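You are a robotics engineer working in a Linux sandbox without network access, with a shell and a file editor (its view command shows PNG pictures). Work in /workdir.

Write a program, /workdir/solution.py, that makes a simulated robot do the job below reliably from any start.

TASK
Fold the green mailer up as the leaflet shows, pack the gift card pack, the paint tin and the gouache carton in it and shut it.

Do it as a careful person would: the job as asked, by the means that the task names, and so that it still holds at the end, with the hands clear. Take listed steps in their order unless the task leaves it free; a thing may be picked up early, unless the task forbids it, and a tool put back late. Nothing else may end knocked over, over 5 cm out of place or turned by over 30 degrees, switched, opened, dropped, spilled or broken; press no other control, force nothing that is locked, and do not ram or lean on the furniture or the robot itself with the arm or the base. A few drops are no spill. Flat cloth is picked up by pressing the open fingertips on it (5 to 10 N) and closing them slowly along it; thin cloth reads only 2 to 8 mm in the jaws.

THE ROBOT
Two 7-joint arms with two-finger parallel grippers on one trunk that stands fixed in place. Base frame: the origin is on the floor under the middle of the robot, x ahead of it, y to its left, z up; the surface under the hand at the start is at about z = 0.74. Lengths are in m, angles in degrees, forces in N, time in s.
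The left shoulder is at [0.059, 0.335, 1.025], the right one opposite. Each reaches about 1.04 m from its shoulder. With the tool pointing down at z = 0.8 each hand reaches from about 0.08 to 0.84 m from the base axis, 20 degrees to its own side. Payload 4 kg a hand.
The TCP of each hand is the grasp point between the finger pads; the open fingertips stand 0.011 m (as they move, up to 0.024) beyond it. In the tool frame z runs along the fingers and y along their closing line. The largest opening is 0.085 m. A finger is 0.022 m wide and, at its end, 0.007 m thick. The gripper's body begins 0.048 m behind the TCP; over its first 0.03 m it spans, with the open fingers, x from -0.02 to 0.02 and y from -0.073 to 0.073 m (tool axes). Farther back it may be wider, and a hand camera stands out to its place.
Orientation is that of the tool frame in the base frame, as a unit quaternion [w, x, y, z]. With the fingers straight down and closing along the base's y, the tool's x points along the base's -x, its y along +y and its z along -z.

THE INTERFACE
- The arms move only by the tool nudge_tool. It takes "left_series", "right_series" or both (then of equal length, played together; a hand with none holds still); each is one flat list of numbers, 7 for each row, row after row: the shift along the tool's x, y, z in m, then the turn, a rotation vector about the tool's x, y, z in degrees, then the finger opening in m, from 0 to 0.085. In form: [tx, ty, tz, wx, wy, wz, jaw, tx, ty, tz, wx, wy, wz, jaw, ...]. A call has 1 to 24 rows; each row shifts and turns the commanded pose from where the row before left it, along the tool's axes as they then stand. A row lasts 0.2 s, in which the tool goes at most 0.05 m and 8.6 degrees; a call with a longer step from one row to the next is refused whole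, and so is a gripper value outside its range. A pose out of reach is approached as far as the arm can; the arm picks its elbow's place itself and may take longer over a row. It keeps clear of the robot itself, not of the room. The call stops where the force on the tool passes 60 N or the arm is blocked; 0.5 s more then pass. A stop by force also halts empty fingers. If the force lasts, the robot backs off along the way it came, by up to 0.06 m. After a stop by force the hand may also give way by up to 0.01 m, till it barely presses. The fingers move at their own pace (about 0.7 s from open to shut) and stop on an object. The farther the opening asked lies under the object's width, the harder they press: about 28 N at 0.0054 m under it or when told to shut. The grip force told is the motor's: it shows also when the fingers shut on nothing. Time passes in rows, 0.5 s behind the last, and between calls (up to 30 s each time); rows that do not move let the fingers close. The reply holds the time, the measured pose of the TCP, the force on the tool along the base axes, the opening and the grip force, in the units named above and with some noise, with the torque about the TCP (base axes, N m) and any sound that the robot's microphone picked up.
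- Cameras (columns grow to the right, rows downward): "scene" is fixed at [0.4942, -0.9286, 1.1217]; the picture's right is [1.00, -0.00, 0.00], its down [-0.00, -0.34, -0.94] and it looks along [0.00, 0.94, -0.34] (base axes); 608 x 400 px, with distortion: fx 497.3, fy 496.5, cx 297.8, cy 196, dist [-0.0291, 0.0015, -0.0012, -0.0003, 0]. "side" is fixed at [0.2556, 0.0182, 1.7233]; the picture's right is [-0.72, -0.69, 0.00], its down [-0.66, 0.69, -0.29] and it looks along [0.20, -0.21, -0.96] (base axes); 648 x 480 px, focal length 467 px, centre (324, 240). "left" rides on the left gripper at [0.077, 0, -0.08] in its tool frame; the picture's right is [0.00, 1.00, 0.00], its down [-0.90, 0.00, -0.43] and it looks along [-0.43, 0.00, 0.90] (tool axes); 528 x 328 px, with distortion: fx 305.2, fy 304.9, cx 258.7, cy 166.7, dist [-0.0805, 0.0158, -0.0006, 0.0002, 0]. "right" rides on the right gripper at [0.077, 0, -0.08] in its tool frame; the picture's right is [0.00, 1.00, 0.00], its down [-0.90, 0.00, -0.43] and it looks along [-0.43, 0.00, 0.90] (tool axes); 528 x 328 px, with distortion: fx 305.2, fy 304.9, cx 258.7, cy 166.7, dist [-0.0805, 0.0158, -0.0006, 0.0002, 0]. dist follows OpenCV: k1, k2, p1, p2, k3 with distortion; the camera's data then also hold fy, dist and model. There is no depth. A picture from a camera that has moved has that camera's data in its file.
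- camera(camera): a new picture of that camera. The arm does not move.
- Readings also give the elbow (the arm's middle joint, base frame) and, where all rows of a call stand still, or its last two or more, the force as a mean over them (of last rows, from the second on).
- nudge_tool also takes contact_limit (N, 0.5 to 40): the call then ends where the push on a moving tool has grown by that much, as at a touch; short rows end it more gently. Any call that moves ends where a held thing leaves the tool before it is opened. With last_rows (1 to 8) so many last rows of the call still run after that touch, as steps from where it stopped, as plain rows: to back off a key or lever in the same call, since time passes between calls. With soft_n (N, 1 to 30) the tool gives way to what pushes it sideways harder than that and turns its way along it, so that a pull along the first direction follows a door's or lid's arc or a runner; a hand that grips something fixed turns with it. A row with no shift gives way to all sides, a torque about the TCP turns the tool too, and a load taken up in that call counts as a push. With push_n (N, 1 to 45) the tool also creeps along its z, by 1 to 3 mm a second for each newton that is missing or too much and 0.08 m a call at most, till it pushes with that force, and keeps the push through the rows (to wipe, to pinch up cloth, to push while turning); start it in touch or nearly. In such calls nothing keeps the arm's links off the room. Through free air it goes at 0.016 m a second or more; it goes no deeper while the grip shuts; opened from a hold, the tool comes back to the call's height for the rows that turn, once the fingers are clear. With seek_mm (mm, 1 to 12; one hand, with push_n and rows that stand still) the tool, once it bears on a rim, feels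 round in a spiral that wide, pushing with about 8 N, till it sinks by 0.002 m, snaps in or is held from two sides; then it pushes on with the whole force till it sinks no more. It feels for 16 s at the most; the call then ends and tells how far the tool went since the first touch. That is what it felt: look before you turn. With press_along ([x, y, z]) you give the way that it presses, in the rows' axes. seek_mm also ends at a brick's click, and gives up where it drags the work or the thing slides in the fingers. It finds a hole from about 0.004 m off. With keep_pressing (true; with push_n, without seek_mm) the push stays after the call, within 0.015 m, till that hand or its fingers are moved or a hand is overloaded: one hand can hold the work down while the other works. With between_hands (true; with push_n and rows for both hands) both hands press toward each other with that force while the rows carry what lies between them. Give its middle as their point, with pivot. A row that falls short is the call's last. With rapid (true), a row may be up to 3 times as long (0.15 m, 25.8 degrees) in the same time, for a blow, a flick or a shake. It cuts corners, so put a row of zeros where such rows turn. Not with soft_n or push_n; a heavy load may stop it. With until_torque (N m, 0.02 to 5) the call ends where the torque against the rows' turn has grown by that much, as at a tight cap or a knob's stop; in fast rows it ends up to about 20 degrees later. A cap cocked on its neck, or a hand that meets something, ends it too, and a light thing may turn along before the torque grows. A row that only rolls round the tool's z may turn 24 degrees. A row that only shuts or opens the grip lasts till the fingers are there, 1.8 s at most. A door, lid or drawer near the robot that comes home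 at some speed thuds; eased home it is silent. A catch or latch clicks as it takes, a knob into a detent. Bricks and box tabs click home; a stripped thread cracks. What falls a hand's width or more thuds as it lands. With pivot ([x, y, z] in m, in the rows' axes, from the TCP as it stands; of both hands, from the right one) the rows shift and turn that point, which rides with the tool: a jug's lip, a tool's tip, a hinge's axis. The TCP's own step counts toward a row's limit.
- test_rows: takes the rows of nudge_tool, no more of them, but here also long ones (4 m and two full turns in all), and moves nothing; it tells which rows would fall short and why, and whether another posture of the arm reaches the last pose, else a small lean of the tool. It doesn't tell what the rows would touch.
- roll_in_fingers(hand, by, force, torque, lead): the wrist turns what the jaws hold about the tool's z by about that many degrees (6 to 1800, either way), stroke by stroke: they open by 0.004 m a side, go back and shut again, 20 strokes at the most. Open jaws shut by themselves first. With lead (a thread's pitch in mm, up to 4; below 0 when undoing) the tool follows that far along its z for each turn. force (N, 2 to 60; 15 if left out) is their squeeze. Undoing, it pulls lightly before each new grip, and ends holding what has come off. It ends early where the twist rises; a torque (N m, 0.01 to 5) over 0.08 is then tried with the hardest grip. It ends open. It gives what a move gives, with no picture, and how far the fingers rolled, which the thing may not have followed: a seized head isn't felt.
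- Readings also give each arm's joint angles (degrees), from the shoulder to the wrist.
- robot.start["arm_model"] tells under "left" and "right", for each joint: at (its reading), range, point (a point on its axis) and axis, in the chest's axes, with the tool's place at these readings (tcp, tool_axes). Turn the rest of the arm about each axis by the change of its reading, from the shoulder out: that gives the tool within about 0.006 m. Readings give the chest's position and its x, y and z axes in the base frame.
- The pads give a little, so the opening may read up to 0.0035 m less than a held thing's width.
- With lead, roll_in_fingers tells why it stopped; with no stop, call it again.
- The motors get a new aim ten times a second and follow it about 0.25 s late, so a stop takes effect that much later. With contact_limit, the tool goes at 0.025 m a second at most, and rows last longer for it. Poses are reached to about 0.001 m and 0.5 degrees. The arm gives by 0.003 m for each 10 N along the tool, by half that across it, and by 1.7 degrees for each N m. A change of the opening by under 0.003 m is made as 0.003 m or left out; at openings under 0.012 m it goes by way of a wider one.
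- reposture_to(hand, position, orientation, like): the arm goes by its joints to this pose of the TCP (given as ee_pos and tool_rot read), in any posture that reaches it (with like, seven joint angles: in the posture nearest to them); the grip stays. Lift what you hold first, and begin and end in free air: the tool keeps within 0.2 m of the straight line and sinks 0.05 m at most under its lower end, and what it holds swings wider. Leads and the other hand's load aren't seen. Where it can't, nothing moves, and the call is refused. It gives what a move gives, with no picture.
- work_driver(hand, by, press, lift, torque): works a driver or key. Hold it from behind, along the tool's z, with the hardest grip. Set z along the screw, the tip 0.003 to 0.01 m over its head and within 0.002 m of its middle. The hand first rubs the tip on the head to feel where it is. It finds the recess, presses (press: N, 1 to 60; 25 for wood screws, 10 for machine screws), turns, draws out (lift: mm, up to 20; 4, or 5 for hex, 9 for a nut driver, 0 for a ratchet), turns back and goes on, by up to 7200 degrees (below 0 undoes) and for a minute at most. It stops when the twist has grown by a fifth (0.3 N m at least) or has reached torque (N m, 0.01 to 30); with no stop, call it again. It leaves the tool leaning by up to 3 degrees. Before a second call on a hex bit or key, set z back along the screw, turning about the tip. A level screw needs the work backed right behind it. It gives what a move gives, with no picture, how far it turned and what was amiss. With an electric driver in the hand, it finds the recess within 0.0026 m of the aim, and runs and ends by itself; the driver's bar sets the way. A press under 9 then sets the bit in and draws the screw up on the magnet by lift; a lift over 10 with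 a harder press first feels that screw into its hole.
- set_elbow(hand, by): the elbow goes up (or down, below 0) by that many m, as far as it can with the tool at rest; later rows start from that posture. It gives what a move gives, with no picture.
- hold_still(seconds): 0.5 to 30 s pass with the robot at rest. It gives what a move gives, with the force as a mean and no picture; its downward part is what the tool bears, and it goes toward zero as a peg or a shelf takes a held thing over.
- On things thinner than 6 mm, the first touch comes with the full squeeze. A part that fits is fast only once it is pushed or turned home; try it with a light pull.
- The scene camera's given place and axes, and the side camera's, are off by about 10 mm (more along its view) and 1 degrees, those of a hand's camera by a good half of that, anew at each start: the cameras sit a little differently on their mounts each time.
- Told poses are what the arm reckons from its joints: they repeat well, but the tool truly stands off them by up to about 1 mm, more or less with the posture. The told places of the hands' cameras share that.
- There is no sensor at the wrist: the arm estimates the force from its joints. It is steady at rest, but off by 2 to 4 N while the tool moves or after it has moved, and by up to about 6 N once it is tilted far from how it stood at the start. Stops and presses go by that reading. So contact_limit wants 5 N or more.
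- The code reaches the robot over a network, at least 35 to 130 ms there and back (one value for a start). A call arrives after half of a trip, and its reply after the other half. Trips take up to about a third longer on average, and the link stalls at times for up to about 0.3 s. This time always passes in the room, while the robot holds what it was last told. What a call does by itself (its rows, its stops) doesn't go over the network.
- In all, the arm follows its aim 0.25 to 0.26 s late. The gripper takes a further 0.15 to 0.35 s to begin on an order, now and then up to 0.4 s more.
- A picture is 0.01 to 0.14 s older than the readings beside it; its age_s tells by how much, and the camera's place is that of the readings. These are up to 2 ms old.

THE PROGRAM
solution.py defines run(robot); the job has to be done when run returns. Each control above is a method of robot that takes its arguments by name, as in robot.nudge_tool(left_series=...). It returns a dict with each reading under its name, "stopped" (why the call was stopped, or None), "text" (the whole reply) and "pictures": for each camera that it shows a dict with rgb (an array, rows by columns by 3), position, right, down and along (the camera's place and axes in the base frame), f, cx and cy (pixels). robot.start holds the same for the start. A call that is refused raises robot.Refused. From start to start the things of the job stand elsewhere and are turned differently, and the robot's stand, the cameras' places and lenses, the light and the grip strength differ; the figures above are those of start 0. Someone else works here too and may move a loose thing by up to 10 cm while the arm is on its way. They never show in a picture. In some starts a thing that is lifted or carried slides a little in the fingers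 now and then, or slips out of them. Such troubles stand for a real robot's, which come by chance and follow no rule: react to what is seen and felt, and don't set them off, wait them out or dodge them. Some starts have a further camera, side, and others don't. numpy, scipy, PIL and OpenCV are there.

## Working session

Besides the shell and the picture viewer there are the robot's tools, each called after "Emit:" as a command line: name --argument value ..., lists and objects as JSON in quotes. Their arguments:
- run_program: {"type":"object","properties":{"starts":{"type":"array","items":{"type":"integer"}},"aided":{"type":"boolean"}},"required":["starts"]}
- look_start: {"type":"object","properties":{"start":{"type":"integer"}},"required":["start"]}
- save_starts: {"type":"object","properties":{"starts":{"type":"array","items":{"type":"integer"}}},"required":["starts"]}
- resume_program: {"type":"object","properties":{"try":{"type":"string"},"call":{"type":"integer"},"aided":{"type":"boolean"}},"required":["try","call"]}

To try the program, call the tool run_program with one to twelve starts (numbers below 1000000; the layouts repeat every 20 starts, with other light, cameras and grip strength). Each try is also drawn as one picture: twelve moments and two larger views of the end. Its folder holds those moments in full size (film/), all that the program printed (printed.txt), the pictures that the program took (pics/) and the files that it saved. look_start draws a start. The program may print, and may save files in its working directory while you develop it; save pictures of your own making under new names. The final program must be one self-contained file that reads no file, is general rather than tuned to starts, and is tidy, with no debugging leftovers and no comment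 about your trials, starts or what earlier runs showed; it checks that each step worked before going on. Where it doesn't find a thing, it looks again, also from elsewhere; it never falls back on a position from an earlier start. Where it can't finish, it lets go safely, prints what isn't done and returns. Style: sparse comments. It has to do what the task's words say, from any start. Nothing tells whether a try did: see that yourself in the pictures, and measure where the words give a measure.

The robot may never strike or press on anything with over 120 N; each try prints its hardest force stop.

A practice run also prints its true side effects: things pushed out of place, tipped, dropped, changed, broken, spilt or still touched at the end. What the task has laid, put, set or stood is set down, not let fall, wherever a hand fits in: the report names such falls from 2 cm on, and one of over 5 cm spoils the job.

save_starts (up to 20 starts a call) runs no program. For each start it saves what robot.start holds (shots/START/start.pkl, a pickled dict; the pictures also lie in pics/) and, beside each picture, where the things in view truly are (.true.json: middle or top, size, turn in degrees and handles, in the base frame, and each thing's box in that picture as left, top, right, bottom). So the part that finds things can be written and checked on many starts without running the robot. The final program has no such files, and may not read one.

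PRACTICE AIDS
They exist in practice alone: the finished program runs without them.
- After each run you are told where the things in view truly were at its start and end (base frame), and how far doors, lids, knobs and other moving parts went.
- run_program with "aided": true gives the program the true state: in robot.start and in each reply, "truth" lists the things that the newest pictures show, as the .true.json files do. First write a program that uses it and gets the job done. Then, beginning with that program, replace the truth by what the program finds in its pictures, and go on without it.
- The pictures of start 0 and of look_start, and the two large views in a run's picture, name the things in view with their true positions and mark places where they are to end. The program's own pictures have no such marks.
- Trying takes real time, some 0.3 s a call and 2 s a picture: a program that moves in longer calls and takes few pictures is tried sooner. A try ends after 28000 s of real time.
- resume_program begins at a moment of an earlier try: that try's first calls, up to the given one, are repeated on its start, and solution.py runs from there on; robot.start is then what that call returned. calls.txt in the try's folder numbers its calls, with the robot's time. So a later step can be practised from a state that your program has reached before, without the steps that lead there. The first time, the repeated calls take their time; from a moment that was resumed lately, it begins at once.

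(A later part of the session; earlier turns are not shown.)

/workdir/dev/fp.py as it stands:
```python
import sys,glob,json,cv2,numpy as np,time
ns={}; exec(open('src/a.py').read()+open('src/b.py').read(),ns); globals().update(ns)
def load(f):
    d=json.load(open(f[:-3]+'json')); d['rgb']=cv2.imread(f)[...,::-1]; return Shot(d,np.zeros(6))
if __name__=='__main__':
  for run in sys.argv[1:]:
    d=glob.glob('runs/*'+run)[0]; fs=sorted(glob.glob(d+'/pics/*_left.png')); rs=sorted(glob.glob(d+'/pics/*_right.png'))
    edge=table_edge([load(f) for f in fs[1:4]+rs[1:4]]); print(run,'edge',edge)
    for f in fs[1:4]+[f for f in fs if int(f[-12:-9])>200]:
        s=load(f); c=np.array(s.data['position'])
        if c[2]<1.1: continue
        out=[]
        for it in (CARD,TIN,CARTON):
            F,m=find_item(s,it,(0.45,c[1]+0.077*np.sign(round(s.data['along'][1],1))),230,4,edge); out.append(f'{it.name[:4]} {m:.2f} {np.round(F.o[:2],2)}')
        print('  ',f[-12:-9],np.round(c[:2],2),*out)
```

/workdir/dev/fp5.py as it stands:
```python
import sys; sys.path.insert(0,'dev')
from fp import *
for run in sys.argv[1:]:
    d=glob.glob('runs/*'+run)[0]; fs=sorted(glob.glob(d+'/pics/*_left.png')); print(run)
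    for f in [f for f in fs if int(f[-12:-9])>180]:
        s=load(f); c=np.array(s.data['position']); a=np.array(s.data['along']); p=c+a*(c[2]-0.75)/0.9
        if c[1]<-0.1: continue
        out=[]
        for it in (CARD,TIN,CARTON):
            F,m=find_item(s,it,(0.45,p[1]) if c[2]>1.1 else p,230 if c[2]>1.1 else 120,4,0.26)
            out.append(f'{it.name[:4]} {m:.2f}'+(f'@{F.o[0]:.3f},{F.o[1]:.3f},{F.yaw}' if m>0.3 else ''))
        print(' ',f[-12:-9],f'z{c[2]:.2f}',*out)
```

```bash
cd /workdir && cat dev/ends.py | head -20; python3 dev/ends.py '103*'; for d in runs/103_*; do echo "$d left:$(ls $d/pics/*_left.png | awk -F/ '{split($NF,a,"_"); if (a[1]+0>200) n++} END{print n}') right:$(ls $d/pics/*_right.png | awk -F/ '{split($NF,a,"_"); if (a[1]+0>200) n++} END{print n}') early:$(ls $d/pics/*_left.png | awk -F/ '{split($NF,a,"_"); if (a[1]+0<=200) n++} END{print n}')"; done
```

```text
import glob,sys,cv2,numpy as np
ims=[]
for d in sorted(x for p in sys.argv[1:] for x in glob.glob('runs/'+p)):
    c=[l.split() for l in open(d+'/calls.txt')]
    s=''.join({'nudge_tool':'.','camera':'C','reposture_to':'R','set_elbow':'E'}[x[3]] for x in c)
    import re
    s=re.sub(r'\.{15,}',lambda m:f'[{len(m.group())}]',s)
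    print(d[5:],s)
    im=cv2.imread(sorted(glob.glob(d+'/pics/*_right.png'))[-1])[60:328,120:430].copy()
    cv2.putText(im,d[-3:],(4,20),0,0.7,(0,0,255),2); ims.append(im)
while len(ims)%5: ims.append(ims[0]*0)
cv2.imwrite('v/ends.png',np.vstack([np.hstack(ims[i:i+5]) for i in range(0,len(ims),5)]))
103_start175 RR.CC..CC..CC.CC.CC......CC..CC[27]C[132]C.C.CC.C...C.C.C....C.C.....C...C.C.C....C.C.....C...C.C.C....C.C.....C..C.C..C[20]CC...CC
103_start181 RR.CC..CC..CC.CC.CC......CC.CC.....CC..CC[27]C[138]C.C.CC.C...C.C.C....C.C.....C...C.C.C....C.C.....C...C.C.C..C.C....C.C.....C..C.C..C[21]CC...CC
103_start182 RR.CC..CC..CC.CC.CC.....CC..CC[27]C[136]C.C.CC.C...C.C.C....C.C.....C...C.C.C....C.C.....C...C.C.C....C.C.....C..C.C..C[21]CC...CC
103_start183 RR.CC..CC..CC.CC.CC.....CC..CC[27]C[142]C.C.CC.C...C.C.C....C.C.....C...C.C.C....C.C.....C...C.C.C....C.C.....C..C.C..C[21]CC...CC
103_start184 RR.CC..CC..CC.CC.CC.....CC..CC[27]C[142]C.C.CC.C...C.C.C....C.C.....C...C.C.C....C.C.....C...C.C.C....C.C.....C..C.C..C[21]CC...CC
103_start185 RR.CC..CC..CC.CC.CC......CC.CC.....CC.CC.....CC..CC[27]C[131]C.C.CC.C...C.C.C....C.C.....C...C.C.C....C.C.....C...C.C.C....C.C.....C..C.C..C[22]CC...CC
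103_start186 RR.CC..CC..CC.CC.CC.....CC..CC[27]C[138]C.C.CC.C...C.C.C....C.C.....C...C.C.C....C.C.....C...C.C.C....C.C.....C..C.C..C[21]CC...CC
103_start187 RR.CC..CC..CC.CC.CC.....CC..CC[27]C[131]C.C.CC.C...C.C.C....C.C.....C...C.C.C....C.C.....C...C.C.C....C.C.....C..C.C..C[21]CC...CC
103_start188 RR.CC..CC..CC.CC.CC.....CC..CC[27]C[131]C.C.CC.C...C.C.C....C.C.....C...C.C.C....C.C.....C...C.C.C....C.C.....C..C.C..C[20]CC...CC
103_start189 RR.CC..CC..CC.CC.CC.....CC.CC.....CC.CC.....CC.CC.....CC..CC[27]C[129]C.C.CC.C...C.C.C....C.C.....C...C.C.C....C.C.....C...C.C.C....C.C.....C..C.C..C[20]CC...CC
103_start190 RR.CC..CC..CC.CC.CC.....CC..CC[27]C[150]C.C.CC.C...C.C.C....C.C.....C...C.C.C....C.C.....C...C.C.C....C.C.....C..C.C..C[20]CC...CC
103_start191 RR.CC..CC..CC.CC.CC.....CC.CC.....CC..CC[27]C[133]C.C.CC.C...C.C.C....C.C.....C...C.C.C....C.C.....C...C.C.C....C.C.....C..C.C..C[20]CC...CC
runs/103_start175 left:13 right:17 early:8
runs/103_start181 left:15 right:17 early:10
runs/103_start182 left:13 right:17 early:8
runs/103_start183 left:13 right:17 early:8
runs/103_start184 left:13 right:17 early:8
runs/103_start185 left:13 right:17 early:12
runs/103_start186 left:13 right:17 early:8
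runs/103_start187 left:13 right:17 early:8
runs/103_start188 left:13 right:17 early:8
runs/103_start189 left:13 right:17 early:14
runs/103_start190 left:13 right:17 early:8
runs/103_start191 left:13 right:17 early:10
```

View /workdir/v/ends.png

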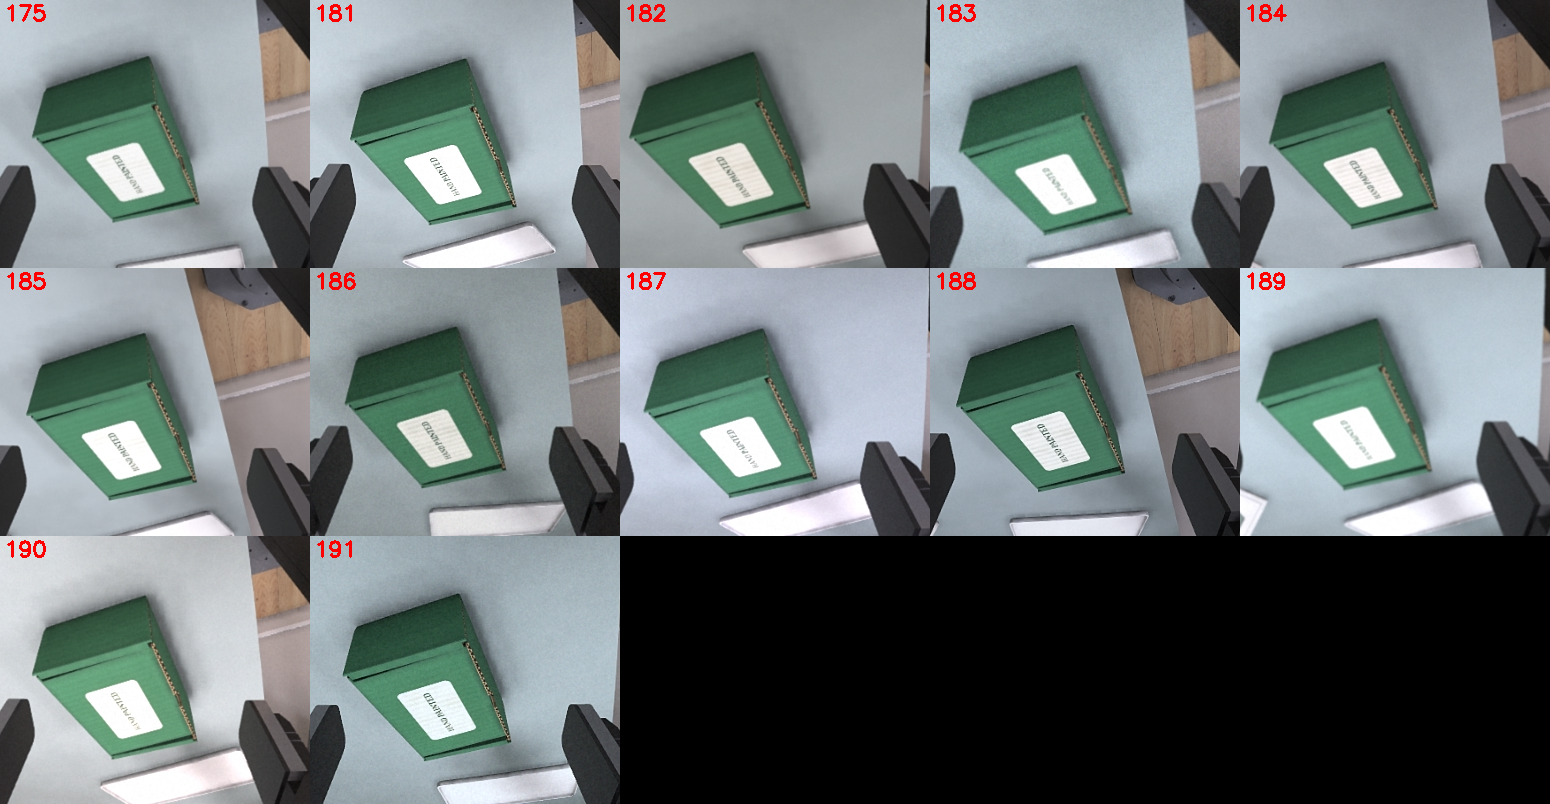

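```bash
cd /workdir && python3 dev/fp5.py 103_start181 | tail -8; cmp solution.py solution_103.py && echo same
```

```text
  281 z1.13 gift 0.11 pain 0.82@0.403,0.147,-76 goua 0.84@0.567,0.180,-78
  283 z0.94 gift 0.28 pain 0.93@0.402,0.144,-76 goua 0.70@0.550,0.177,-86
  286 z0.87 gift 0.59@0.288,0.110,-188 pain 0.90@0.402,0.142,-76 goua 0.05
  304 z1.13 gift 0.06 pain 0.00 goua 0.80@0.567,0.181,-78
  306 z0.95 gift 0.01 pain 0.00 goua 0.93@0.571,0.180,-76
  308 z0.88 gift 0.00 pain 0.00 goua 0.79@0.494,0.154,-68
  311 z0.95 gift 0.28 pain 0.00 goua 0.94@0.488,0.156,-70
  313 z0.88 gift 0.01 pain 0.00 goua 0.93@0.487,0.154,-70
same
```

Emit:
run_program --starts '[265,117,165,166,192,193,194,195,196,197,198,199]'

```text
start 265: the program ran to its end; ended at 585 s after 318 calls; force stops 0; side effects: none; picture: runs/104_start265/film.png
truly, at the start (base frame, m): green mailer middle [0.522, -0.192, 0.741], turned -134.0 degrees; gift card pack middle [0.507, 0.229, 0.752], turned -81.0 degrees; green mailer inside top [0.525, -0.194, 0.743], turned -134.0 degrees; paint tin middle [0.418, 0.212, 0.752], turned -76.0 degrees; gouache carton middle [0.588, 0.245, 0.753], turned -77.0 degrees; goods tray middle [0.502, 0.228, 0.745], turned -79.0 degrees; green mailer right outer wall middle [0.44, -0.278, 0.741], turned to -0.0 degrees (shut 90.0, open 0.0); green mailer back wall middle [0.585, -0.251, 0.741], turned to -0.0 degrees (shut 90.0, open 0.0); green mailer front wall middle [0.461, -0.133, 0.741], turned to 0.0 degrees (shut 90.0, open 0.0); green mailer right back ear middle [0.508, -0.328, 0.741], turned to 0.0 degrees (shut 90.0, open 0.0); green mailer right front ear middle [0.387, -0.212, 0.741], turned to -0.0 degrees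 (shut 90.0, open 0.0); green mailer right wall top middle [0.416, -0.304, 0.741], turned to 0.0 degrees (shut 90.0, open 0.0); green mailer right inner wall middle [0.392, -0.329, 0.741], turned to 0.0 degrees (shut 90.0, open 0.0); green mailer left outer wall middle [0.605, -0.105, 0.741], turned to -0.0 degrees (shut 90.0, open 0.0); green mailer left back ear middle [0.658, -0.171, 0.741], turned to 0.0 degrees (shut 90.0, open 0.0); green mailer left front ear middle [0.536, -0.055, 0.741], turned to -0.0 degrees (shut 90.0, open 0.0)
truly, at the end (base frame, m): green mailer middle [0.42, -0.212, 0.741], turned -90.0 degrees; gift card pack middle [0.418, -0.233, 0.751], turned 180.0 degrees; green mailer inside top [0.424, -0.212, 0.743], turned -90.0 degrees; paint tin middle [0.424, -0.242, 0.767], turned 180.0 degrees; gouache carton middle [0.423, -0.176, 0.752], turned 180.0 degrees; green mailer left wall top middle [0.421, -0.127, 0.805], turned to 89.9 degrees (shut 90.0, open 0.0); green mailer left outer wall middle [0.421, -0.124, 0.773], turned to 89.6 degrees (shut 90.0, open 0.0); green mailer left lid wing middle [0.422, -0.138, 0.779], turned to 97.4 degrees (shut 90.0, open 0.0); green mailer left inner wall middle [0.421, -0.131, 0.774], turned to 89.5 degrees (shut 90.0, open 0.0); green mailer left front ear middle [0.39, -0.127, 0.772], turned to 89.5 degrees (shut 90.0, open 0.0); green mailer right wall top middle [0.42, -0.297, 0.804], turned to 92.5 degrees (shut 90.0, open 0.0); green mailer left back ear middle [0.451, -0.127, 0.771], turned to 89.5 degrees (shut 90.0, open 0.0); green mailer right front ear middle [0.389, -0.297, 0.772], turned to 89.5 degrees (shut 90.0, open 0.0); green mailer right outer wall middle [0.42, -0.301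, 0.773], turned to 89.6 degrees (shut 90.0, open 0.0); green mailer right lid wing middle [0.421, -0.286, 0.779], turned to 97.6 degrees (shut 90.0, open 0.0); green mailer right inner wall middle [0.42, -0.294, 0.773], turned to 86.8 degrees (shut 90.0, open 0.0)
truly, parts that move: green mailer right outer wall turns from 90 (shut) to 0 (open) degrees: -0 at the start, -0 to 90.4 on the way, 89.6 at the end; green mailer back wall turns from 90 (shut) to 0 (open) degrees: -0 at the start, -0 to 162 on the way, 91.1 at the end; green mailer front wall turns from 90 (shut) to 0 (open) degrees: 0 at the start, 0 to 104.8 on the way, 89.2 at the end; green mailer right back ear turns from 90 (shut) to 0 (open) degrees: 0 at the start, -76.9 to 155.8 on the way, 89.5 at the end; green mailer right front ear turns from 90 (shut) to 0 (open) degrees: -0 at the start, -0 to 158 on the way, 89.5 at the end; green mailer right wall top turns from 90 (shut) to 0 (open) degrees: 0 at the start, 0 to 99.3 on the way, 92.5 at the end; green mailer right inner wall turns from 90 (shut) to 0 (open) degrees: 0 at the start, 0 to 108.7 on the way, 86.8 at the end; green mailer left outer wall turns from 90 (shut) to 0 (open) degrees: -0 at the start, -0 to 90.4 on the way, 89.6 at the end
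The mailer is folded, packed and shut.

start 117: the program ran to its end; ended at 556 s after 305 calls; force stops 0; side effects: none; picture: runs/104_start117/film.png
truly, at the start (base frame, m): green mailer middle [0.487, -0.17, 0.741], turned -63.0 degrees; gift card pack middle [0.464, 0.161, 0.752], turned -83.0 degrees; green mailer inside top [0.491, -0.168, 0.743], turned -63.0 degrees; paint tin middle [0.375, 0.147, 0.752], turned -78.0 degrees; gouache carton middle [0.546, 0.173, 0.753], turned -79.0 degrees; goods tray middle [0.459, 0.16, 0.745], turned -81.0 degrees; green mailer back wall middle [0.563, -0.132, 0.741], turned to -0.0 degrees (shut 90.0, open 0.0); green mailer right outer wall middle [0.541, -0.277, 0.741], turned to -0.0 degrees (shut 90.0, open 0.0); green mailer front wall middle [0.411, -0.209, 0.741], turned to 0.0 degrees (shut 90.0, open 0.0); green mailer right back ear middle [0.611, -0.23, 0.741], turned to 0.0 degrees (shut 90.0, open 0.0); green mailer left outer wall middle [0.433, -0.063, 0.741], turned to -0.0 degrees (shut 90.0, open 0.0); green mailer left back ear middle [0.513, -0.035, 0.741], turned to 0.0 degrees (shut 90.0, open 0.0); green mailer right wall top middle [0.557, -0.309, 0.741], turned to 0.0 degrees (shut 90.0, open 0.0); green mailer right front ear middle [0.461, -0.305, 0.741], turned to -0.0 degrees (shut 90.0, open 0.0); green mailer lid middle [0.638, -0.094, 0.741], turned to -0.0 degrees (shut 90.0, open 0.0); green mailer left front ear middle [0.363, -0.111, 0.741], turned to -0.0 degrees (shut 90.0, open 0.0)
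truly, at the end (base frame, m): green mailer middle [0.42, -0.211, 0.741], turned -90.0 degrees; gift card pack middle [0.421, -0.234, 0.751], turned 180.0 degrees; green mailer inside top [0.424, -0.211, 0.743], turned -90.0 degrees; paint tin middle [0.425, -0.242, 0.767], turned 180.0 degrees; gouache carton middle [0.422, -0.176, 0.752], turned 180.0 degrees; green mailer left wall top middle [0.421, -0.126, 0.804], turned to 92.0 degrees (shut 90.0, open 0.0); green mailer left outer wall middle [0.421, -0.122, 0.773], turned to 89.6 degrees (shut 90.0, open 0.0); green mailer left lid wing middle [0.422, -0.137, 0.779], turned to 98.0 degrees (shut 90.0, open 0.0); green mailer left inner wall middle [0.42, -0.129, 0.773], turned to 87.3 degrees (shut 90.0, open 0.0); green mailer left front ear middle [0.39, -0.125, 0.772], turned to 89.5 degrees (shut 90.0, open 0.0); green mailer right wall top middle [0.419, -0.296, 0.804], turned to 93.0 degrees (shut 90.0, open 0.0); green mailer left back ear middle [0.45, -0.126, 0.771], turned to 89.5 degrees (shut 90.0, open 0.0); green mailer right front ear middle [0.389, -0.296, 0.772], turned to 89.5 degrees (shut 90.0, open 0.0); green mailer right outer wall middle [0.419, -0.299, 0.773], turned to 89.6 degrees (shut 90.0, open 0.0); green mailer right lid wing middle [0.421, -0.285, 0.779], turned to 97.9 degrees (shut 90.0, open 0.0); green mailer right inner wall middle [0.419, -0.292, 0.773], turned to 86.4 degrees (shut 90.0, open 0.0)
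truly, parts that move: green mailer back wall turns from 90 (shut) to 0 (open) degrees: -0 at the start, -0 to 161.8 on the way, 91.1 at the end; green mailer right outer wall turns from 90 (shut) to 0 (open) degrees: -0 at the start, -0 to 90.4 on the way, 89.6 at the end; green mailer front wall turns from 90 (shut) to 0 (open) degrees: 0 at the start, 0 to 104.9 on the way, 89.3 at the end; green mailer right back ear turns from 90 (shut) to 0 (open) degrees: 0 at the start, -76.2 to 154.7 on the way, 89.5 at the end; green mailer left outer wall turns from 90 (shut) to 0 (open) degrees: -0 at the start, -0 to 90.4 on the way, 89.6 at the end; green mailer left back ear turns from 90 (shut) to 0 (open) degrees: 0 at the start, -76.2 to 153.7 on the way, 89.5 at the end; green mailer right wall top turns from 90 (shut) to 0 (open) degrees: 0 at the start, 0 to 99.3 on the way, 93 at the end; green mailer right front ear turns from 90 (shut) to 0 (open) degrees: -0 at the start, -0 to 157.5 on the way, 89.5 at the end
The mailer is folded, packed and shut.

start 165: the program ran to its end; ended at 595 s after 343 calls; force stops 0; side effects: none; picture: runs/104_start165/film.png
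truly, at the start (base frame, m): green mailer middle [0.522, -0.192, 0.741], turned -134.0 degrees; gift card pack middle [0.507, 0.229, 0.752], turned -81.0 degrees; green mailer inside top [0.525, -0.194, 0.743], turned -134.0 degrees; paint tin middle [0.418, 0.212, 0.752], turned -76.0 degrees; gouache carton middle [0.588, 0.245, 0.753], turned -77.0 degrees; green mailer front wall middle [0.461, -0.133, 0.741], turned to 0.0 degrees (shut 90.0, open 0.0); green mailer left outer wall middle [0.605, -0.105, 0.741], turned to -0.0 degrees (shut 90.0, open 0.0); green mailer left front ear middle [0.536, -0.055, 0.741], turned to -0.0 degrees (shut 90.0, open 0.0); green mailer back wall middle [0.585, -0.251, 0.741], turned to -0.0 degrees (shut 90.0, open 0.0); green mailer left wall top middle [0.629, -0.079, 0.741], turned to 0.0 degrees (shut 90.0, open 0.0); green mailer left back ear middle [0.658, -0.171, 0.741], turned to 0.0 degrees (shut 90.0, open 0.0); green mailer right front ear middle [0.387, -0.212, 0.741], turned to -0.0 degrees (shut 90.0, open 0.0); green mailer right outer wall middle [0.44, -0.278, 0.741], turned to -0.0 degrees (shut 90.0, open 0.0); green mailer left inner wall middle [0.653, -0.054, 0.741], turned to 0.0 degrees (shut 90.0, open 0.0); green mailer right back ear middle [0.508, -0.328, 0.741], turned to 0.0 degrees (shut 90.0, open 0.0); goods tray middle [0.502, 0.228, 0.745], turned -79.0 degrees
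truly, at the end (base frame, m): green mailer middle [0.421, -0.211, 0.741], turned -90.0 degrees; gift card pack middle [0.423, -0.233, 0.751], turned -179.0 degrees; green mailer inside top [0.425, -0.211, 0.743], turned -90.0 degrees; paint tin middle [0.423, -0.242, 0.767], turned 180.0 degrees; gouache carton middle [0.423, -0.176, 0.752], turned -179.0 degrees; green mailer left wall top middle [0.42, -0.125, 0.804], turned to 91.8 degrees (shut 90.0, open 0.0); green mailer left outer wall middle [0.42, -0.122, 0.773], turned to 89.6 degrees (shut 90.0, open 0.0); green mailer left lid wing middle [0.421, -0.137, 0.779], turned to 97.8 degrees (shut 90.0, open 0.0); green mailer left inner wall middle [0.42, -0.129, 0.773], turned to 87.6 degrees (shut 90.0, open 0.0); green mailer left front ear middle [0.39, -0.126, 0.772], turned to 89.5 degrees (shut 90.0, open 0.0); green mailer right wall top middle [0.421, -0.296, 0.804], turned to 93.0 degrees (shut 90.0, open 0.0); green mailer left back ear middle [0.45, -0.125, 0.771], turned to 89.5 degrees (shut 90.0, open 0.0); green mailer right outer wall middle [0.421, -0.299, 0.773], turned to 89.6 degrees (shut 90.0, open 0.0); green mailer right lid wing middle [0.422, -0.284, 0.779], turned to 97.9 degrees (shut 90.0, open 0.0); green mailer right inner wall middle [0.421, -0.292, 0.773], turned to 86.4 degrees (shut 90.0, open 0.0); green mailer lid middle [0.421, -0.211, 0.802], turned to 91.3 degrees (shut 90.0, open 0.0)
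truly, parts that move: green mailer front wall turns from 90 (shut) to 0 (open) degrees: 0 at the start, 0 to 104.7 on the way, 89.2 at the end; green mailer left outer wall turns from 90 (shut) to 0 (open) degrees: -0 at the start, -0 to 90.4 on the way, 89.6 at the end; green mailer left front ear turns from 90 (shut) to 0 (open) degrees: -0 at the start, -0 to 155.9 on the way, 89.5 at the end; green mailer back wall turns from 90 (shut) to 0 (open) degrees: -0 at the start, -0 to 162.2 on the way, 91.2 at the end; green mailer left wall top turns from 90 (shut) to 0 (open) degrees: 0 at the start, 0 to 99.7 on the way, 91.8 at the end; green mailer left back ear turns from 90 (shut) to 0 (open) degrees: 0 at the start, -77.4 to 154.7 on the way, 89.5 at the end; green mailer right front ear turns from 90 (shut) to 0 (open) degrees: -0 at the start, -0 to 156.4 on the way, 89.5 at the end; green mailer right outer wall turns from 90 (shut) to 0 (open) degrees: -0 at the start, -0.1 to 90.4 on the way, 89.6 at the end
The mailer is folded, packed and shut.

start 166: the program ran to its end; ended at 580 s after 302 calls; force stops 0; side effects: none; picture: runs/104_start166/film.png
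truly, at the start (base frame, m): green mailer middle [0.446, -0.133, 0.741], turned -118.0 degrees; gift card pack middle [0.448, 0.2, 0.752], turned -111.0 degrees; green mailer inside top [0.45, -0.135, 0.743], turned -118.0 degrees; paint tin middle [0.363, 0.23, 0.752], turned -106.0 degrees; gouache carton middle [0.526, 0.172, 0.753], turned -107.0 degrees; green mailer back wall middle [0.522, -0.174, 0.741], turned to -0.0 degrees (shut 90.0, open 0.0); green mailer right back ear middle [0.469, -0.269, 0.741], turned to 0.0 degrees (shut 90.0, open 0.0); green mailer lid middle [0.595, -0.214, 0.741], turned to -0.0 degrees (shut 90.0, open 0.0); green mailer right lid wing middle [0.548, -0.302, 0.741], turned to 0.0 degrees (shut 90.0, open 0.0); green mailer right outer wall middle [0.389, -0.239, 0.741], turned to -0.0 degrees (shut 90.0, open 0.0); green mailer right wall top middle [0.373, -0.27, 0.741], turned to 0.0 degrees (shut 90.0, open 0.0); green mailer left back ear middle [0.572, -0.077, 0.741], turned to 0.0 degrees (shut 90.0, open 0.0); green mailer left lid wing middle [0.643, -0.125, 0.741], turned to 0.0 degrees (shut 90.0, open 0.0); goods tray middle [0.443, 0.201, 0.745], turned -109.0 degrees; green mailer tuck flap middle [0.666, -0.252, 0.741], turned to -0.0 degrees (shut 90.0, open 0.0); green mailer right inner wall middle [0.357, -0.3, 0.741], turned to 0.0 degrees (shut 90.0, open 0.0)
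truly, at the end (base frame, m): green mailer middle [0.42, -0.21, 0.741], turned -90.0 degrees; gift card pack middle [0.422, -0.233, 0.751], turned -180.0 degrees; green mailer inside top [0.424, -0.21, 0.743], turned -90.0 degrees; paint tin middle [0.425, -0.241, 0.767], turned -180.0 degrees; gouache carton middle [0.422, -0.175, 0.752], turned -180.0 degrees; green mailer left wall top middle [0.42, -0.125, 0.805], turned to 89.6 degrees (shut 90.0, open 0.0); green mailer left outer wall middle [0.42, -0.121, 0.773], turned to 89.6 degrees (shut 90.0, open 0.0); green mailer left lid wing middle [0.421, -0.136, 0.779], turned to 97.3 degrees (shut 90.0, open 0.0); green mailer left inner wall middle [0.42, -0.129, 0.774], turned to 89.7 degrees (shut 90.0, open 0.0); green mailer left front ear middle [0.389, -0.125, 0.772], turned to 89.5 degrees (shut 90.0, open 0.0); green mailer right wall top middle [0.42, -0.295, 0.805], turned to 89.6 degrees (shut 90.0, open 0.0); green mailer left back ear middle [0.449, -0.125, 0.771], turned to 89.5 degrees (shut 90.0, open 0.0); green mailer right front ear middle [0.39, -0.295, 0.772], turned to 89.5 degrees (shut 90.0, open 0.0); green mailer right outer wall middle [0.42, -0.298, 0.773], turned to 89.6 degrees (shut 90.0, open 0.0); green mailer right lid wing middle [0.421, -0.284, 0.779], turned to 97.8 degrees (shut 90.0, open 0.0); green mailer right inner wall middle [0.42, -0.291, 0.774], turned to 89.7 degrees (shut 90.0, open 0.0)
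truly, parts that move: green mailer back wall turns from 90 (shut) to 0 (open) degrees: -0 at the start, -0 to 162.1 on the way, 91.2 at the end; green mailer right back ear turns from 90 (shut) to 0 (open) degrees: 0 at the start, -77.1 to 151.5 on the way, 89.5 at the end; green mailer lid turns from 90 (shut) to 0 (open) degrees: -0 at the start, -59.7 to 91.3 on the way, 91.3 at the end; green mailer right lid wing turns from 90 (shut) to 0 (open) degrees: 0 at the start, 0 to 170.6 on the way, 97.8 at the end; green mailer right outer wall turns from 90 (shut) to 0 (open) degrees: -0 at the start, -0 to 90.4 on the way, 89.6 at the end; green mailer right wall top turns from 90 (shut) to 0 (open) degrees: 0 at the start, 0 to 99.4 on the way, 89.6 at the end; green mailer left back ear turns from 90 (shut) to 0 (open) degrees: 0 at the start, -77.1 to 155.7 on the way, 89.5 at the end; green mailer left lid wing turns from 90 (shut) to 0 (open) degrees: 0 at the start, 0 to 169.4 on the way, 97.3 at the end
The mailer is folded, packed and shut.

start 192: the program ran to its end; ended at 591 s after 324 calls; force stops 0; side effects: none; picture: runs/104_start192/film.png
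truly, at the start (base frame, m): green mailer middle [0.355, -0.195, 0.741], turned -75.0 degrees; gift card pack middle [0.411, 0.167, 0.752], turned -101.0 degrees; green mailer inside top [0.358, -0.194, 0.743], turned -75.0 degrees; paint tin middle [0.322, 0.181, 0.752], turned -96.0 degrees; gouache carton middle [0.493, 0.155, 0.753], turned -97.0 degrees; green mailer right back ear middle [0.463, -0.279, 0.741], turned to 0.0 degrees (shut 90.0, open 0.0); green mailer right lid wing middle [0.544, -0.249, 0.741], turned to 0.0 degrees (shut 90.0, open 0.0); green mailer right outer wall middle [0.385, -0.311, 0.741], turned to -0.0 degrees (shut 90.0, open 0.0); green mailer right wall top middle [0.394, -0.345, 0.741], turned to 0.0 degrees (shut 90.0, open 0.0); green mailer back wall middle [0.438, -0.173, 0.741], turned to -0.0 degrees (shut 90.0, open 0.0); green mailer right inner wall middle [0.402, -0.378, 0.741], turned to 0.0 degrees (shut 90.0, open 0.0); goods tray middle [0.406, 0.168, 0.745], turned -99.0 degrees; green mailer lid middle [0.519, -0.152, 0.741], turned to -0.0 degrees (shut 90.0, open 0.0); green mailer right front ear middle [0.301, -0.321, 0.741], turned to -0.0 degrees (shut 90.0, open 0.0); green mailer tuck flap middle [0.596, -0.132, 0.741], turned to -0.0 degrees (shut 90.0, open 0.0); green mailer front wall middle [0.272, -0.216, 0.741], turned to 0.0 degrees (shut 90.0, open 0.0)
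truly, at the end (base frame, m): green mailer middle [0.42, -0.21, 0.741], turned -90.0 degrees; gift card pack middle [0.419, -0.234, 0.751], turned 180.0 degrees; green mailer inside top [0.424, -0.21, 0.743], turned -90.0 degrees; paint tin middle [0.419, -0.243, 0.767], turned 179.0 degrees; gouache carton middle [0.423, -0.176, 0.752], turned 180.0 degrees; green mailer left wall top middle [0.42, -0.125, 0.804], turned to 91.3 degrees (shut 90.0, open 0.0); green mailer left outer wall middle [0.42, -0.122, 0.773], turned to 89.6 degrees (shut 90.0, open 0.0); green mailer left lid wing middle [0.421, -0.136, 0.779], turned to 96.2 degrees (shut 90.0, open 0.0); green mailer left inner wall middle [0.42, -0.129, 0.773], turned to 88.1 degrees (shut 90.0, open 0.0); green mailer left front ear middle [0.389, -0.125, 0.772], turned to 89.5 degrees (shut 90.0, open 0.0); green mailer right wall top middle [0.419, -0.295, 0.804], turned to 92.6 degrees (shut 90.0, open 0.0); green mailer left back ear middle [0.45, -0.125, 0.771], turned to 89.5 degrees (shut 90.0, open 0.0); green mailer right front ear middle [0.389, -0.295, 0.772], turned to 89.5 degrees (shut 90.0, open 0.0); green mailer right outer wall middle [0.419, -0.299, 0.773], turned to 89.6 degrees (shut 90.0, open 0.0); green mailer right lid wing middle [0.421, -0.284, 0.779], turned to 98.3 degrees (shut 90.0, open 0.0); green mailer right inner wall middle [0.419, -0.292, 0.773], turned to 86.8 degrees (shut 90.0, open 0.0)
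truly, parts that move: green mailer right back ear turns from 90 (shut) to 0 (open) degrees: 0 at the start, -76.2 to 155.5 on the way, 89.5 at the end; green mailer right lid wing turns from 90 (shut) to 0 (open) degrees: 0 at the start, 0 to 172 on the way, 98.3 at the end; green mailer right outer wall turns from 90 (shut) to 0 (open) degrees: -0 at the start, -0 to 90.4 on the way, 89.6 at the end; green mailer right wall top turns from 90 (shut) to 0 (open) degrees: 0 at the start, 0 to 99.2 on the way, 92.6 at the end; green mailer back wall turns from 90 (shut) to 0 (open) degrees: -0 at the start, -0 to 161.8 on the way, 91.1 at the end; green mailer right inner wall turns from 90 (shut) to 0 (open) degrees: 0 at the start, 0 to 110.3 on the way, 86.8 at the end; green mailer lid turns from 90 (shut) to 0 (open) degrees: -0 at the start, -59.7 to 91.4 on the way, 91.4 at the end; green mailer right front ear turns from 90 (shut) to 0 (open) degrees: -0 at the start, -0 to 154.6 on the way, 89.5 at the end
The mailer is folded, packed and shut.

start 193: the program ran to its end; ended at 577 s after 301 calls; force stops 0; side effects: none; picture: runs/104_start193/film.png
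truly, at the start (base frame, m): green mailer middle [0.419, -0.145, 0.741], turned -150.0 degrees; gift card pack middle [0.393, 0.14, 0.752], turned -86.0 degrees; green mailer inside top [0.421, -0.149, 0.743], turned -150.0 degrees; paint tin middle [0.304, 0.13, 0.752], turned -81.0 degrees; gouache carton middle [0.476, 0.149, 0.753], turned -82.0 degrees; green mailer back wall middle [0.461, -0.22, 0.741], turned to -0.0 degrees (shut 90.0, open 0.0); green mailer lid middle [0.502, -0.293, 0.741], turned to -0.0 degrees (shut 90.0, open 0.0); green mailer left lid wing middle [0.59, -0.243, 0.741], turned to 0.0 degrees (shut 90.0, open 0.0); green mailer right lid wing middle [0.415, -0.342, 0.741], turned to 0.0 degrees (shut 90.0, open 0.0); green mailer left back ear middle [0.555, -0.165, 0.741], turned to 0.0 degrees (shut 90.0, open 0.0); green mailer right back ear middle [0.366, -0.272, 0.741], turned to 0.0 degrees (shut 90.0, open 0.0); green mailer tuck flap middle [0.542, -0.362, 0.741], turned to -0.0 degrees (shut 90.0, open 0.0); goods tray middle [0.388, 0.139, 0.745], turned -84.0 degrees; green mailer left outer wall middle [0.523, -0.086, 0.741], turned to -0.0 degrees (shut 90.0, open 0.0); green mailer right outer wall middle [0.314, -0.204, 0.741], turned to -0.0 degrees (shut 90.0, open 0.0); green mailer left wall top middle [0.553, -0.069, 0.741], turned to 0.0 degrees (shut 90.0, open 0.0)
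truly, at the end (base frame, m): green mailer middle [0.421, -0.211, 0.741], turned -90.0 degrees; gift card pack middle [0.421, -0.234, 0.751], turned 180.0 degrees; green mailer inside top [0.425, -0.211, 0.743], turned -90.0 degrees; paint tin middle [0.423, -0.241, 0.767], turned -180.0 degrees; gouache carton middle [0.42, -0.177, 0.752], turned -180.0 degrees; green mailer left wall top middle [0.421, -0.126, 0.805], turned to 88.9 degrees (shut 90.0, open 0.0); green mailer left outer wall middle [0.421, -0.123, 0.773], turned to 89.6 degrees (shut 90.0, open 0.0); green mailer left lid wing middle [0.422, -0.137, 0.779], turned to 97.4 degrees (shut 90.0, open 0.0); green mailer left inner wall middle [0.421, -0.13, 0.774], turned to 90.4 degrees (shut 90.0, open 0.0); green mailer left front ear middle [0.39, -0.126, 0.772], turned to 89.5 degrees (shut 90.0, open 0.0); green mailer right wall top middle [0.422, -0.296, 0.805], turned to 89.0 degrees (shut 90.0, open 0.0); green mailer left back ear middle [0.45, -0.126, 0.771], turned to 89.5 degrees (shut 90.0, open 0.0); green mailer right front ear middle [0.391, -0.296, 0.772], turned to 89.5 degrees (shut 90.0, open 0.0); green mailer right outer wall middle [0.422, -0.3, 0.773], turned to 89.6 degrees (shut 90.0, open 0.0); green mailer right lid wing middle [0.423, -0.285, 0.779], turned to 98.5 degrees (shut 90.0, open 0.0); green mailer right inner wall middle [0.421, -0.292, 0.774], turned to 90.4 degrees (shut 90.0, open 0.0)
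truly, parts that move: green mailer back wall turns from 90 (shut) to 0 (open) degrees: -0 at the start, -0 to 162.1 on the way, 91 at the end; green mailer lid turns from 90 (shut) to 0 (open) degrees: -0 at the start, -59.5 to 91.5 on the way, 91.5 at the end; green mailer left lid wing turns from 90 (shut) to 0 (open) degrees: 0 at the start, 0 to 170.4 on the way, 97.4 at the end; green mailer right lid wing turns from 90 (shut) to 0 (open) degrees: 0 at the start, 0 to 171.6 on the way, 98.5 at the end; green mailer left back ear turns from 90 (shut) to 0 (open) degrees: 0 at the start, -77.1 to 153.5 on the way, 89.5 at the end; green mailer right back ear turns from 90 (shut) to 0 (open) degrees: 0 at the start, -77.1 to 152.3 on the way, 89.5 at the end; green mailer tuck flap turns from 90 (shut) to 0 (open) degrees: -0 at the start, -8.4 to 115 on the way, 88.1 at the end; green mailer left outer wall turns from 90 (shut) to 0 (open) degrees: -0 at the start, -0 to 90.4 on the way, 89.6 at the end
The mailer is folded, packed and shut.

start 194: the program ran to its end; ended at 558 s after 299 calls; force stops 0; side effects: none; picture: runs/104_start194/film.png
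truly, at the start (base frame, m): green mailer middle [0.484, -0.192, 0.741], turned -160.0 degrees; gift card pack middle [0.507, 0.187, 0.752], turned -87.0 degrees; green mailer inside top [0.485, -0.195, 0.743], turned -160.0 degrees; paint tin middle [0.417, 0.179, 0.752], turned -82.0 degrees; gouache carton middle [0.589, 0.195, 0.753], turned -83.0 degrees; green mailer left outer wall middle [0.597, -0.151, 0.741], turned to -0.0 degrees (shut 90.0, open 0.0); green mailer front wall middle [0.455, -0.111, 0.741], turned to 0.0 degrees (shut 90.0, open 0.0); green mailer back wall middle [0.513, -0.272, 0.741], turned to -0.0 degrees (shut 90.0, open 0.0); green mailer left front ear middle [0.558, -0.076, 0.741], turned to -0.0 degrees (shut 90.0, open 0.0); green mailer left back ear middle [0.615, -0.234, 0.741], turned to 0.0 degrees (shut 90.0, open 0.0); green mailer left wall top middle [0.63, -0.139, 0.741], turned to 0.0 degrees (shut 90.0, open 0.0); goods tray middle [0.502, 0.187, 0.745], turned -85.0 degrees; green mailer right outer wall middle [0.371, -0.232, 0.741], turned to -0.0 degrees (shut 90.0, open 0.0); green mailer left inner wall middle [0.662, -0.128, 0.741], turned to 0.0 degrees (shut 90.0, open 0.0); green mailer right front ear middle [0.353, -0.149, 0.741], turned to -0.0 degrees (shut 90.0, open 0.0); green mailer right back ear middle [0.41, -0.307, 0.741], turned to 0.0 degrees (shut 90.0, open 0.0)
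truly, at the end (base frame, m): green mailer middle [0.422, -0.211, 0.741], turned -90.0 degrees; gift card pack middle [0.422, -0.232, 0.751], turned 180.0 degrees; green mailer inside top [0.426, -0.211, 0.743], turned -90.0 degrees; paint tin middle [0.423, -0.24, 0.767], turned -180.0 degrees; gouache carton middle [0.424, -0.175, 0.752], turned -180.0 degrees; green mailer left wall top middle [0.422, -0.126, 0.804], turned to 91.2 degrees (shut 90.0, open 0.0); green mailer left outer wall middle [0.422, -0.122, 0.773], turned to 89.6 degrees (shut 90.0, open 0.0); green mailer left lid wing middle [0.423, -0.136, 0.779], turned to 96.0 degrees (shut 90.0, open 0.0); green mailer left inner wall middle [0.422, -0.129, 0.773], turned to 88.1 degrees (shut 90.0, open 0.0); green mailer left front ear middle [0.391, -0.126, 0.772], turned to 89.5 degrees (shut 90.0, open 0.0); green mailer right wall top middle [0.422, -0.296, 0.805], turned to 88.8 degrees (shut 90.0, open 0.0); green mailer left back ear middle [0.451, -0.126, 0.771], turned to 89.5 degrees (shut 90.0, open 0.0); green mailer right front ear middle [0.391, -0.296, 0.772], turned to 89.5 degrees (shut 90.0, open 0.0); green mailer right outer wall middle [0.422, -0.299, 0.773], turned to 89.6 degrees (shut 90.0, open 0.0); green mailer right lid wing middle [0.423, -0.284, 0.779], turned to 98.2 degrees (shut 90.0, open 0.0); green mailer right inner wall middle [0.422, -0.292, 0.774], turned to 90.6 degrees (shut 90.0, open 0.0)
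truly, parts that move: green mailer left outer wall turns from 90 (shut) to 0 (open) degrees: -0 at the start, -0 to 90.4 on the way, 89.6 at the end; green mailer front wall turns from 90 (shut) to 0 (open) degrees: 0 at the start, 0 to 104.8 on the way, 89.3 at the end; green mailer back wall turns from 90 (shut) to 0 (open) degrees: -0 at the start, -0 to 162.2 on the way, 91.1 at the end; green mailer left front ear turns from 90 (shut) to 0 (open) degrees: -0 at the start, -0 to 156.9 on the way, 89.5 at the end; green mailer left back ear turns from 90 (shut) to 0 (open) degrees: 0 at the start, -77.4 to 153.2 on the way, 89.5 at the end; green mailer left wall top turns from 90 (shut) to 0 (open) degrees: 0 at the start, 0 to 99.5 on the way, 91.2 at the end; green mailer right outer wall turns from 90 (shut) to 0 (open) degrees: -0 at the start, -0 to 90.4 on the way, 89.6 at the end; green mailer left inner wall turns from 90 (shut) to 0 (open) degrees: 0 at the start, 0 to 104.8 on the way, 88.1 at the end
The mailer is folded, packed and shut.

start 195: the program ran to its end; ended at 597 s after 314 calls; force stops 0; side effects: none; picture: runs/104_start195/film.png
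truly, at the start (base frame, m): green mailer middle [0.455, -0.055, 0.741], turned -56.0 degrees; gift card pack middle [0.478, 0.287, 0.752], turned -93.0 degrees; green mailer inside top [0.458, -0.053, 0.743], turned -56.0 degrees; paint tin middle [0.388, 0.288, 0.752], turned -88.0 degrees; gouache carton middle [0.561, 0.285, 0.753], turned -89.0 degrees; green mailer right back ear middle [0.585, -0.098, 0.741], turned to 0.0 degrees (shut 90.0, open 0.0); green mailer right outer wall middle [0.522, -0.154, 0.741], turned to -0.0 degrees (shut 90.0, open 0.0); green mailer back wall middle [0.525, -0.007, 0.741], turned to -0.0 degrees (shut 90.0, open 0.0); green mailer right wall top middle [0.541, -0.183, 0.741], turned to 0.0 degrees (shut 90.0, open 0.0); green mailer right inner wall middle [0.56, -0.212, 0.741], turned to 0.0 degrees (shut 90.0, open 0.0); green mailer right lid wing middle [0.651, -0.043, 0.741], turned to 0.0 degrees (shut 90.0, open 0.0); green mailer right front ear middle [0.446, -0.192, 0.741], turned to -0.0 degrees (shut 90.0, open 0.0); green mailer lid middle [0.595, 0.04, 0.741], turned to -0.0 degrees (shut 90.0, open 0.0); green mailer front wall middle [0.384, -0.103, 0.741], turned to 0.0 degrees (shut 90.0, open 0.0); green mailer left back ear middle [0.463, 0.082, 0.741], turned to 0.0 degrees (shut 90.0, open 0.0); green mailer left outer wall middle [0.387, 0.044, 0.741], turned to -0.0 degrees (shut 90.0, open 0.0)
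truly, at the end (base frame, m): green mailer middle [0.42, -0.21, 0.741], turned -90.0 degrees; gift card pack middle [0.42, -0.234, 0.751], turned 180.0 degrees; green mailer inside top [0.424, -0.21, 0.743], turned -90.0 degrees; paint tin middle [0.424, -0.244, 0.767], turned 179.0 degrees; gouache carton middle [0.422, -0.175, 0.752], turned -180.0 degrees; green mailer left wall top middle [0.42, -0.125, 0.805], turned to 89.1 degrees (shut 90.0, open 0.0); green mailer left outer wall middle [0.42, -0.122, 0.773], turned to 89.6 degrees (shut 90.0, open 0.0); green mailer left lid wing middle [0.422, -0.136, 0.779], turned to 96.6 degrees (shut 90.0, open 0.0); green mailer left inner wall middle [0.42, -0.129, 0.774], turned to 90.3 degrees (shut 90.0, open 0.0); green mailer left front ear middle [0.39, -0.125, 0.772], turned to 89.5 degrees (shut 90.0, open 0.0); green mailer left back ear middle [0.45, -0.125, 0.771], turned to 89.5 degrees (shut 90.0, open 0.0); green mailer right wall top middle [0.42, -0.296, 0.805], turned to 89.5 degrees (shut 90.0, open 0.0); green mailer right front ear middle [0.39, -0.295, 0.772], turned to 89.5 degrees (shut 90.0, open 0.0); green mailer right outer wall middle [0.42, -0.299, 0.773], turned to 89.6 degrees (shut 90.0, open 0.0); green mailer right lid wing middle [0.422, -0.285, 0.779], turned to 96.6 degrees (shut 90.0, open 0.0); green mailer right inner wall middle [0.42, -0.292, 0.774], turned to 89.9 degrees (shut 90.0, open 0.0)
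truly, parts that move: green mailer right back ear turns from 90 (shut) to 0 (open) degrees: 0 at the start, -75.9 to 149.8 on the way, 89.5 at the end; green mailer right outer wall turns from 90 (shut) to 0 (open) degrees: -0 at the start, -0 to 90.4 on the way, 89.6 at the end; green mailer back wall turns from 90 (shut) to 0 (open) degrees: -0 at the start, -0 to 161.7 on the way, 91.1 at the end; green mailer right wall top turns from 90 (shut) to 0 (open) degrees: 0 at the start, 0 to 98.5 on the way, 89.5 at the end; green mailer right inner wall turns from 90 (shut) to 0 (open) degrees: 0 at the start, 0 to 110.5 on the way, 89.9 at the end; green mailer right lid wing turns from 90 (shut) to 0 (open) degrees: 0 at the start, 0 to 170 on the way, 96.6 at the end; green mailer right front ear turns from 90 (shut) to 0 (open) degrees: -0 at the start, -0 to 157.2 on the way, 89.5 at the end; green mailer lid turns from 90 (shut) to 0 (open) degrees: -0 at the start, -60 to 91.4 on the way, 91.4 at the end
The mailer is folded, packed and shut.

start 196: the program ran to its end; ended at 580 s after 325 calls; force stops 0; side effects: none; picture: runs/104_start196/film.png
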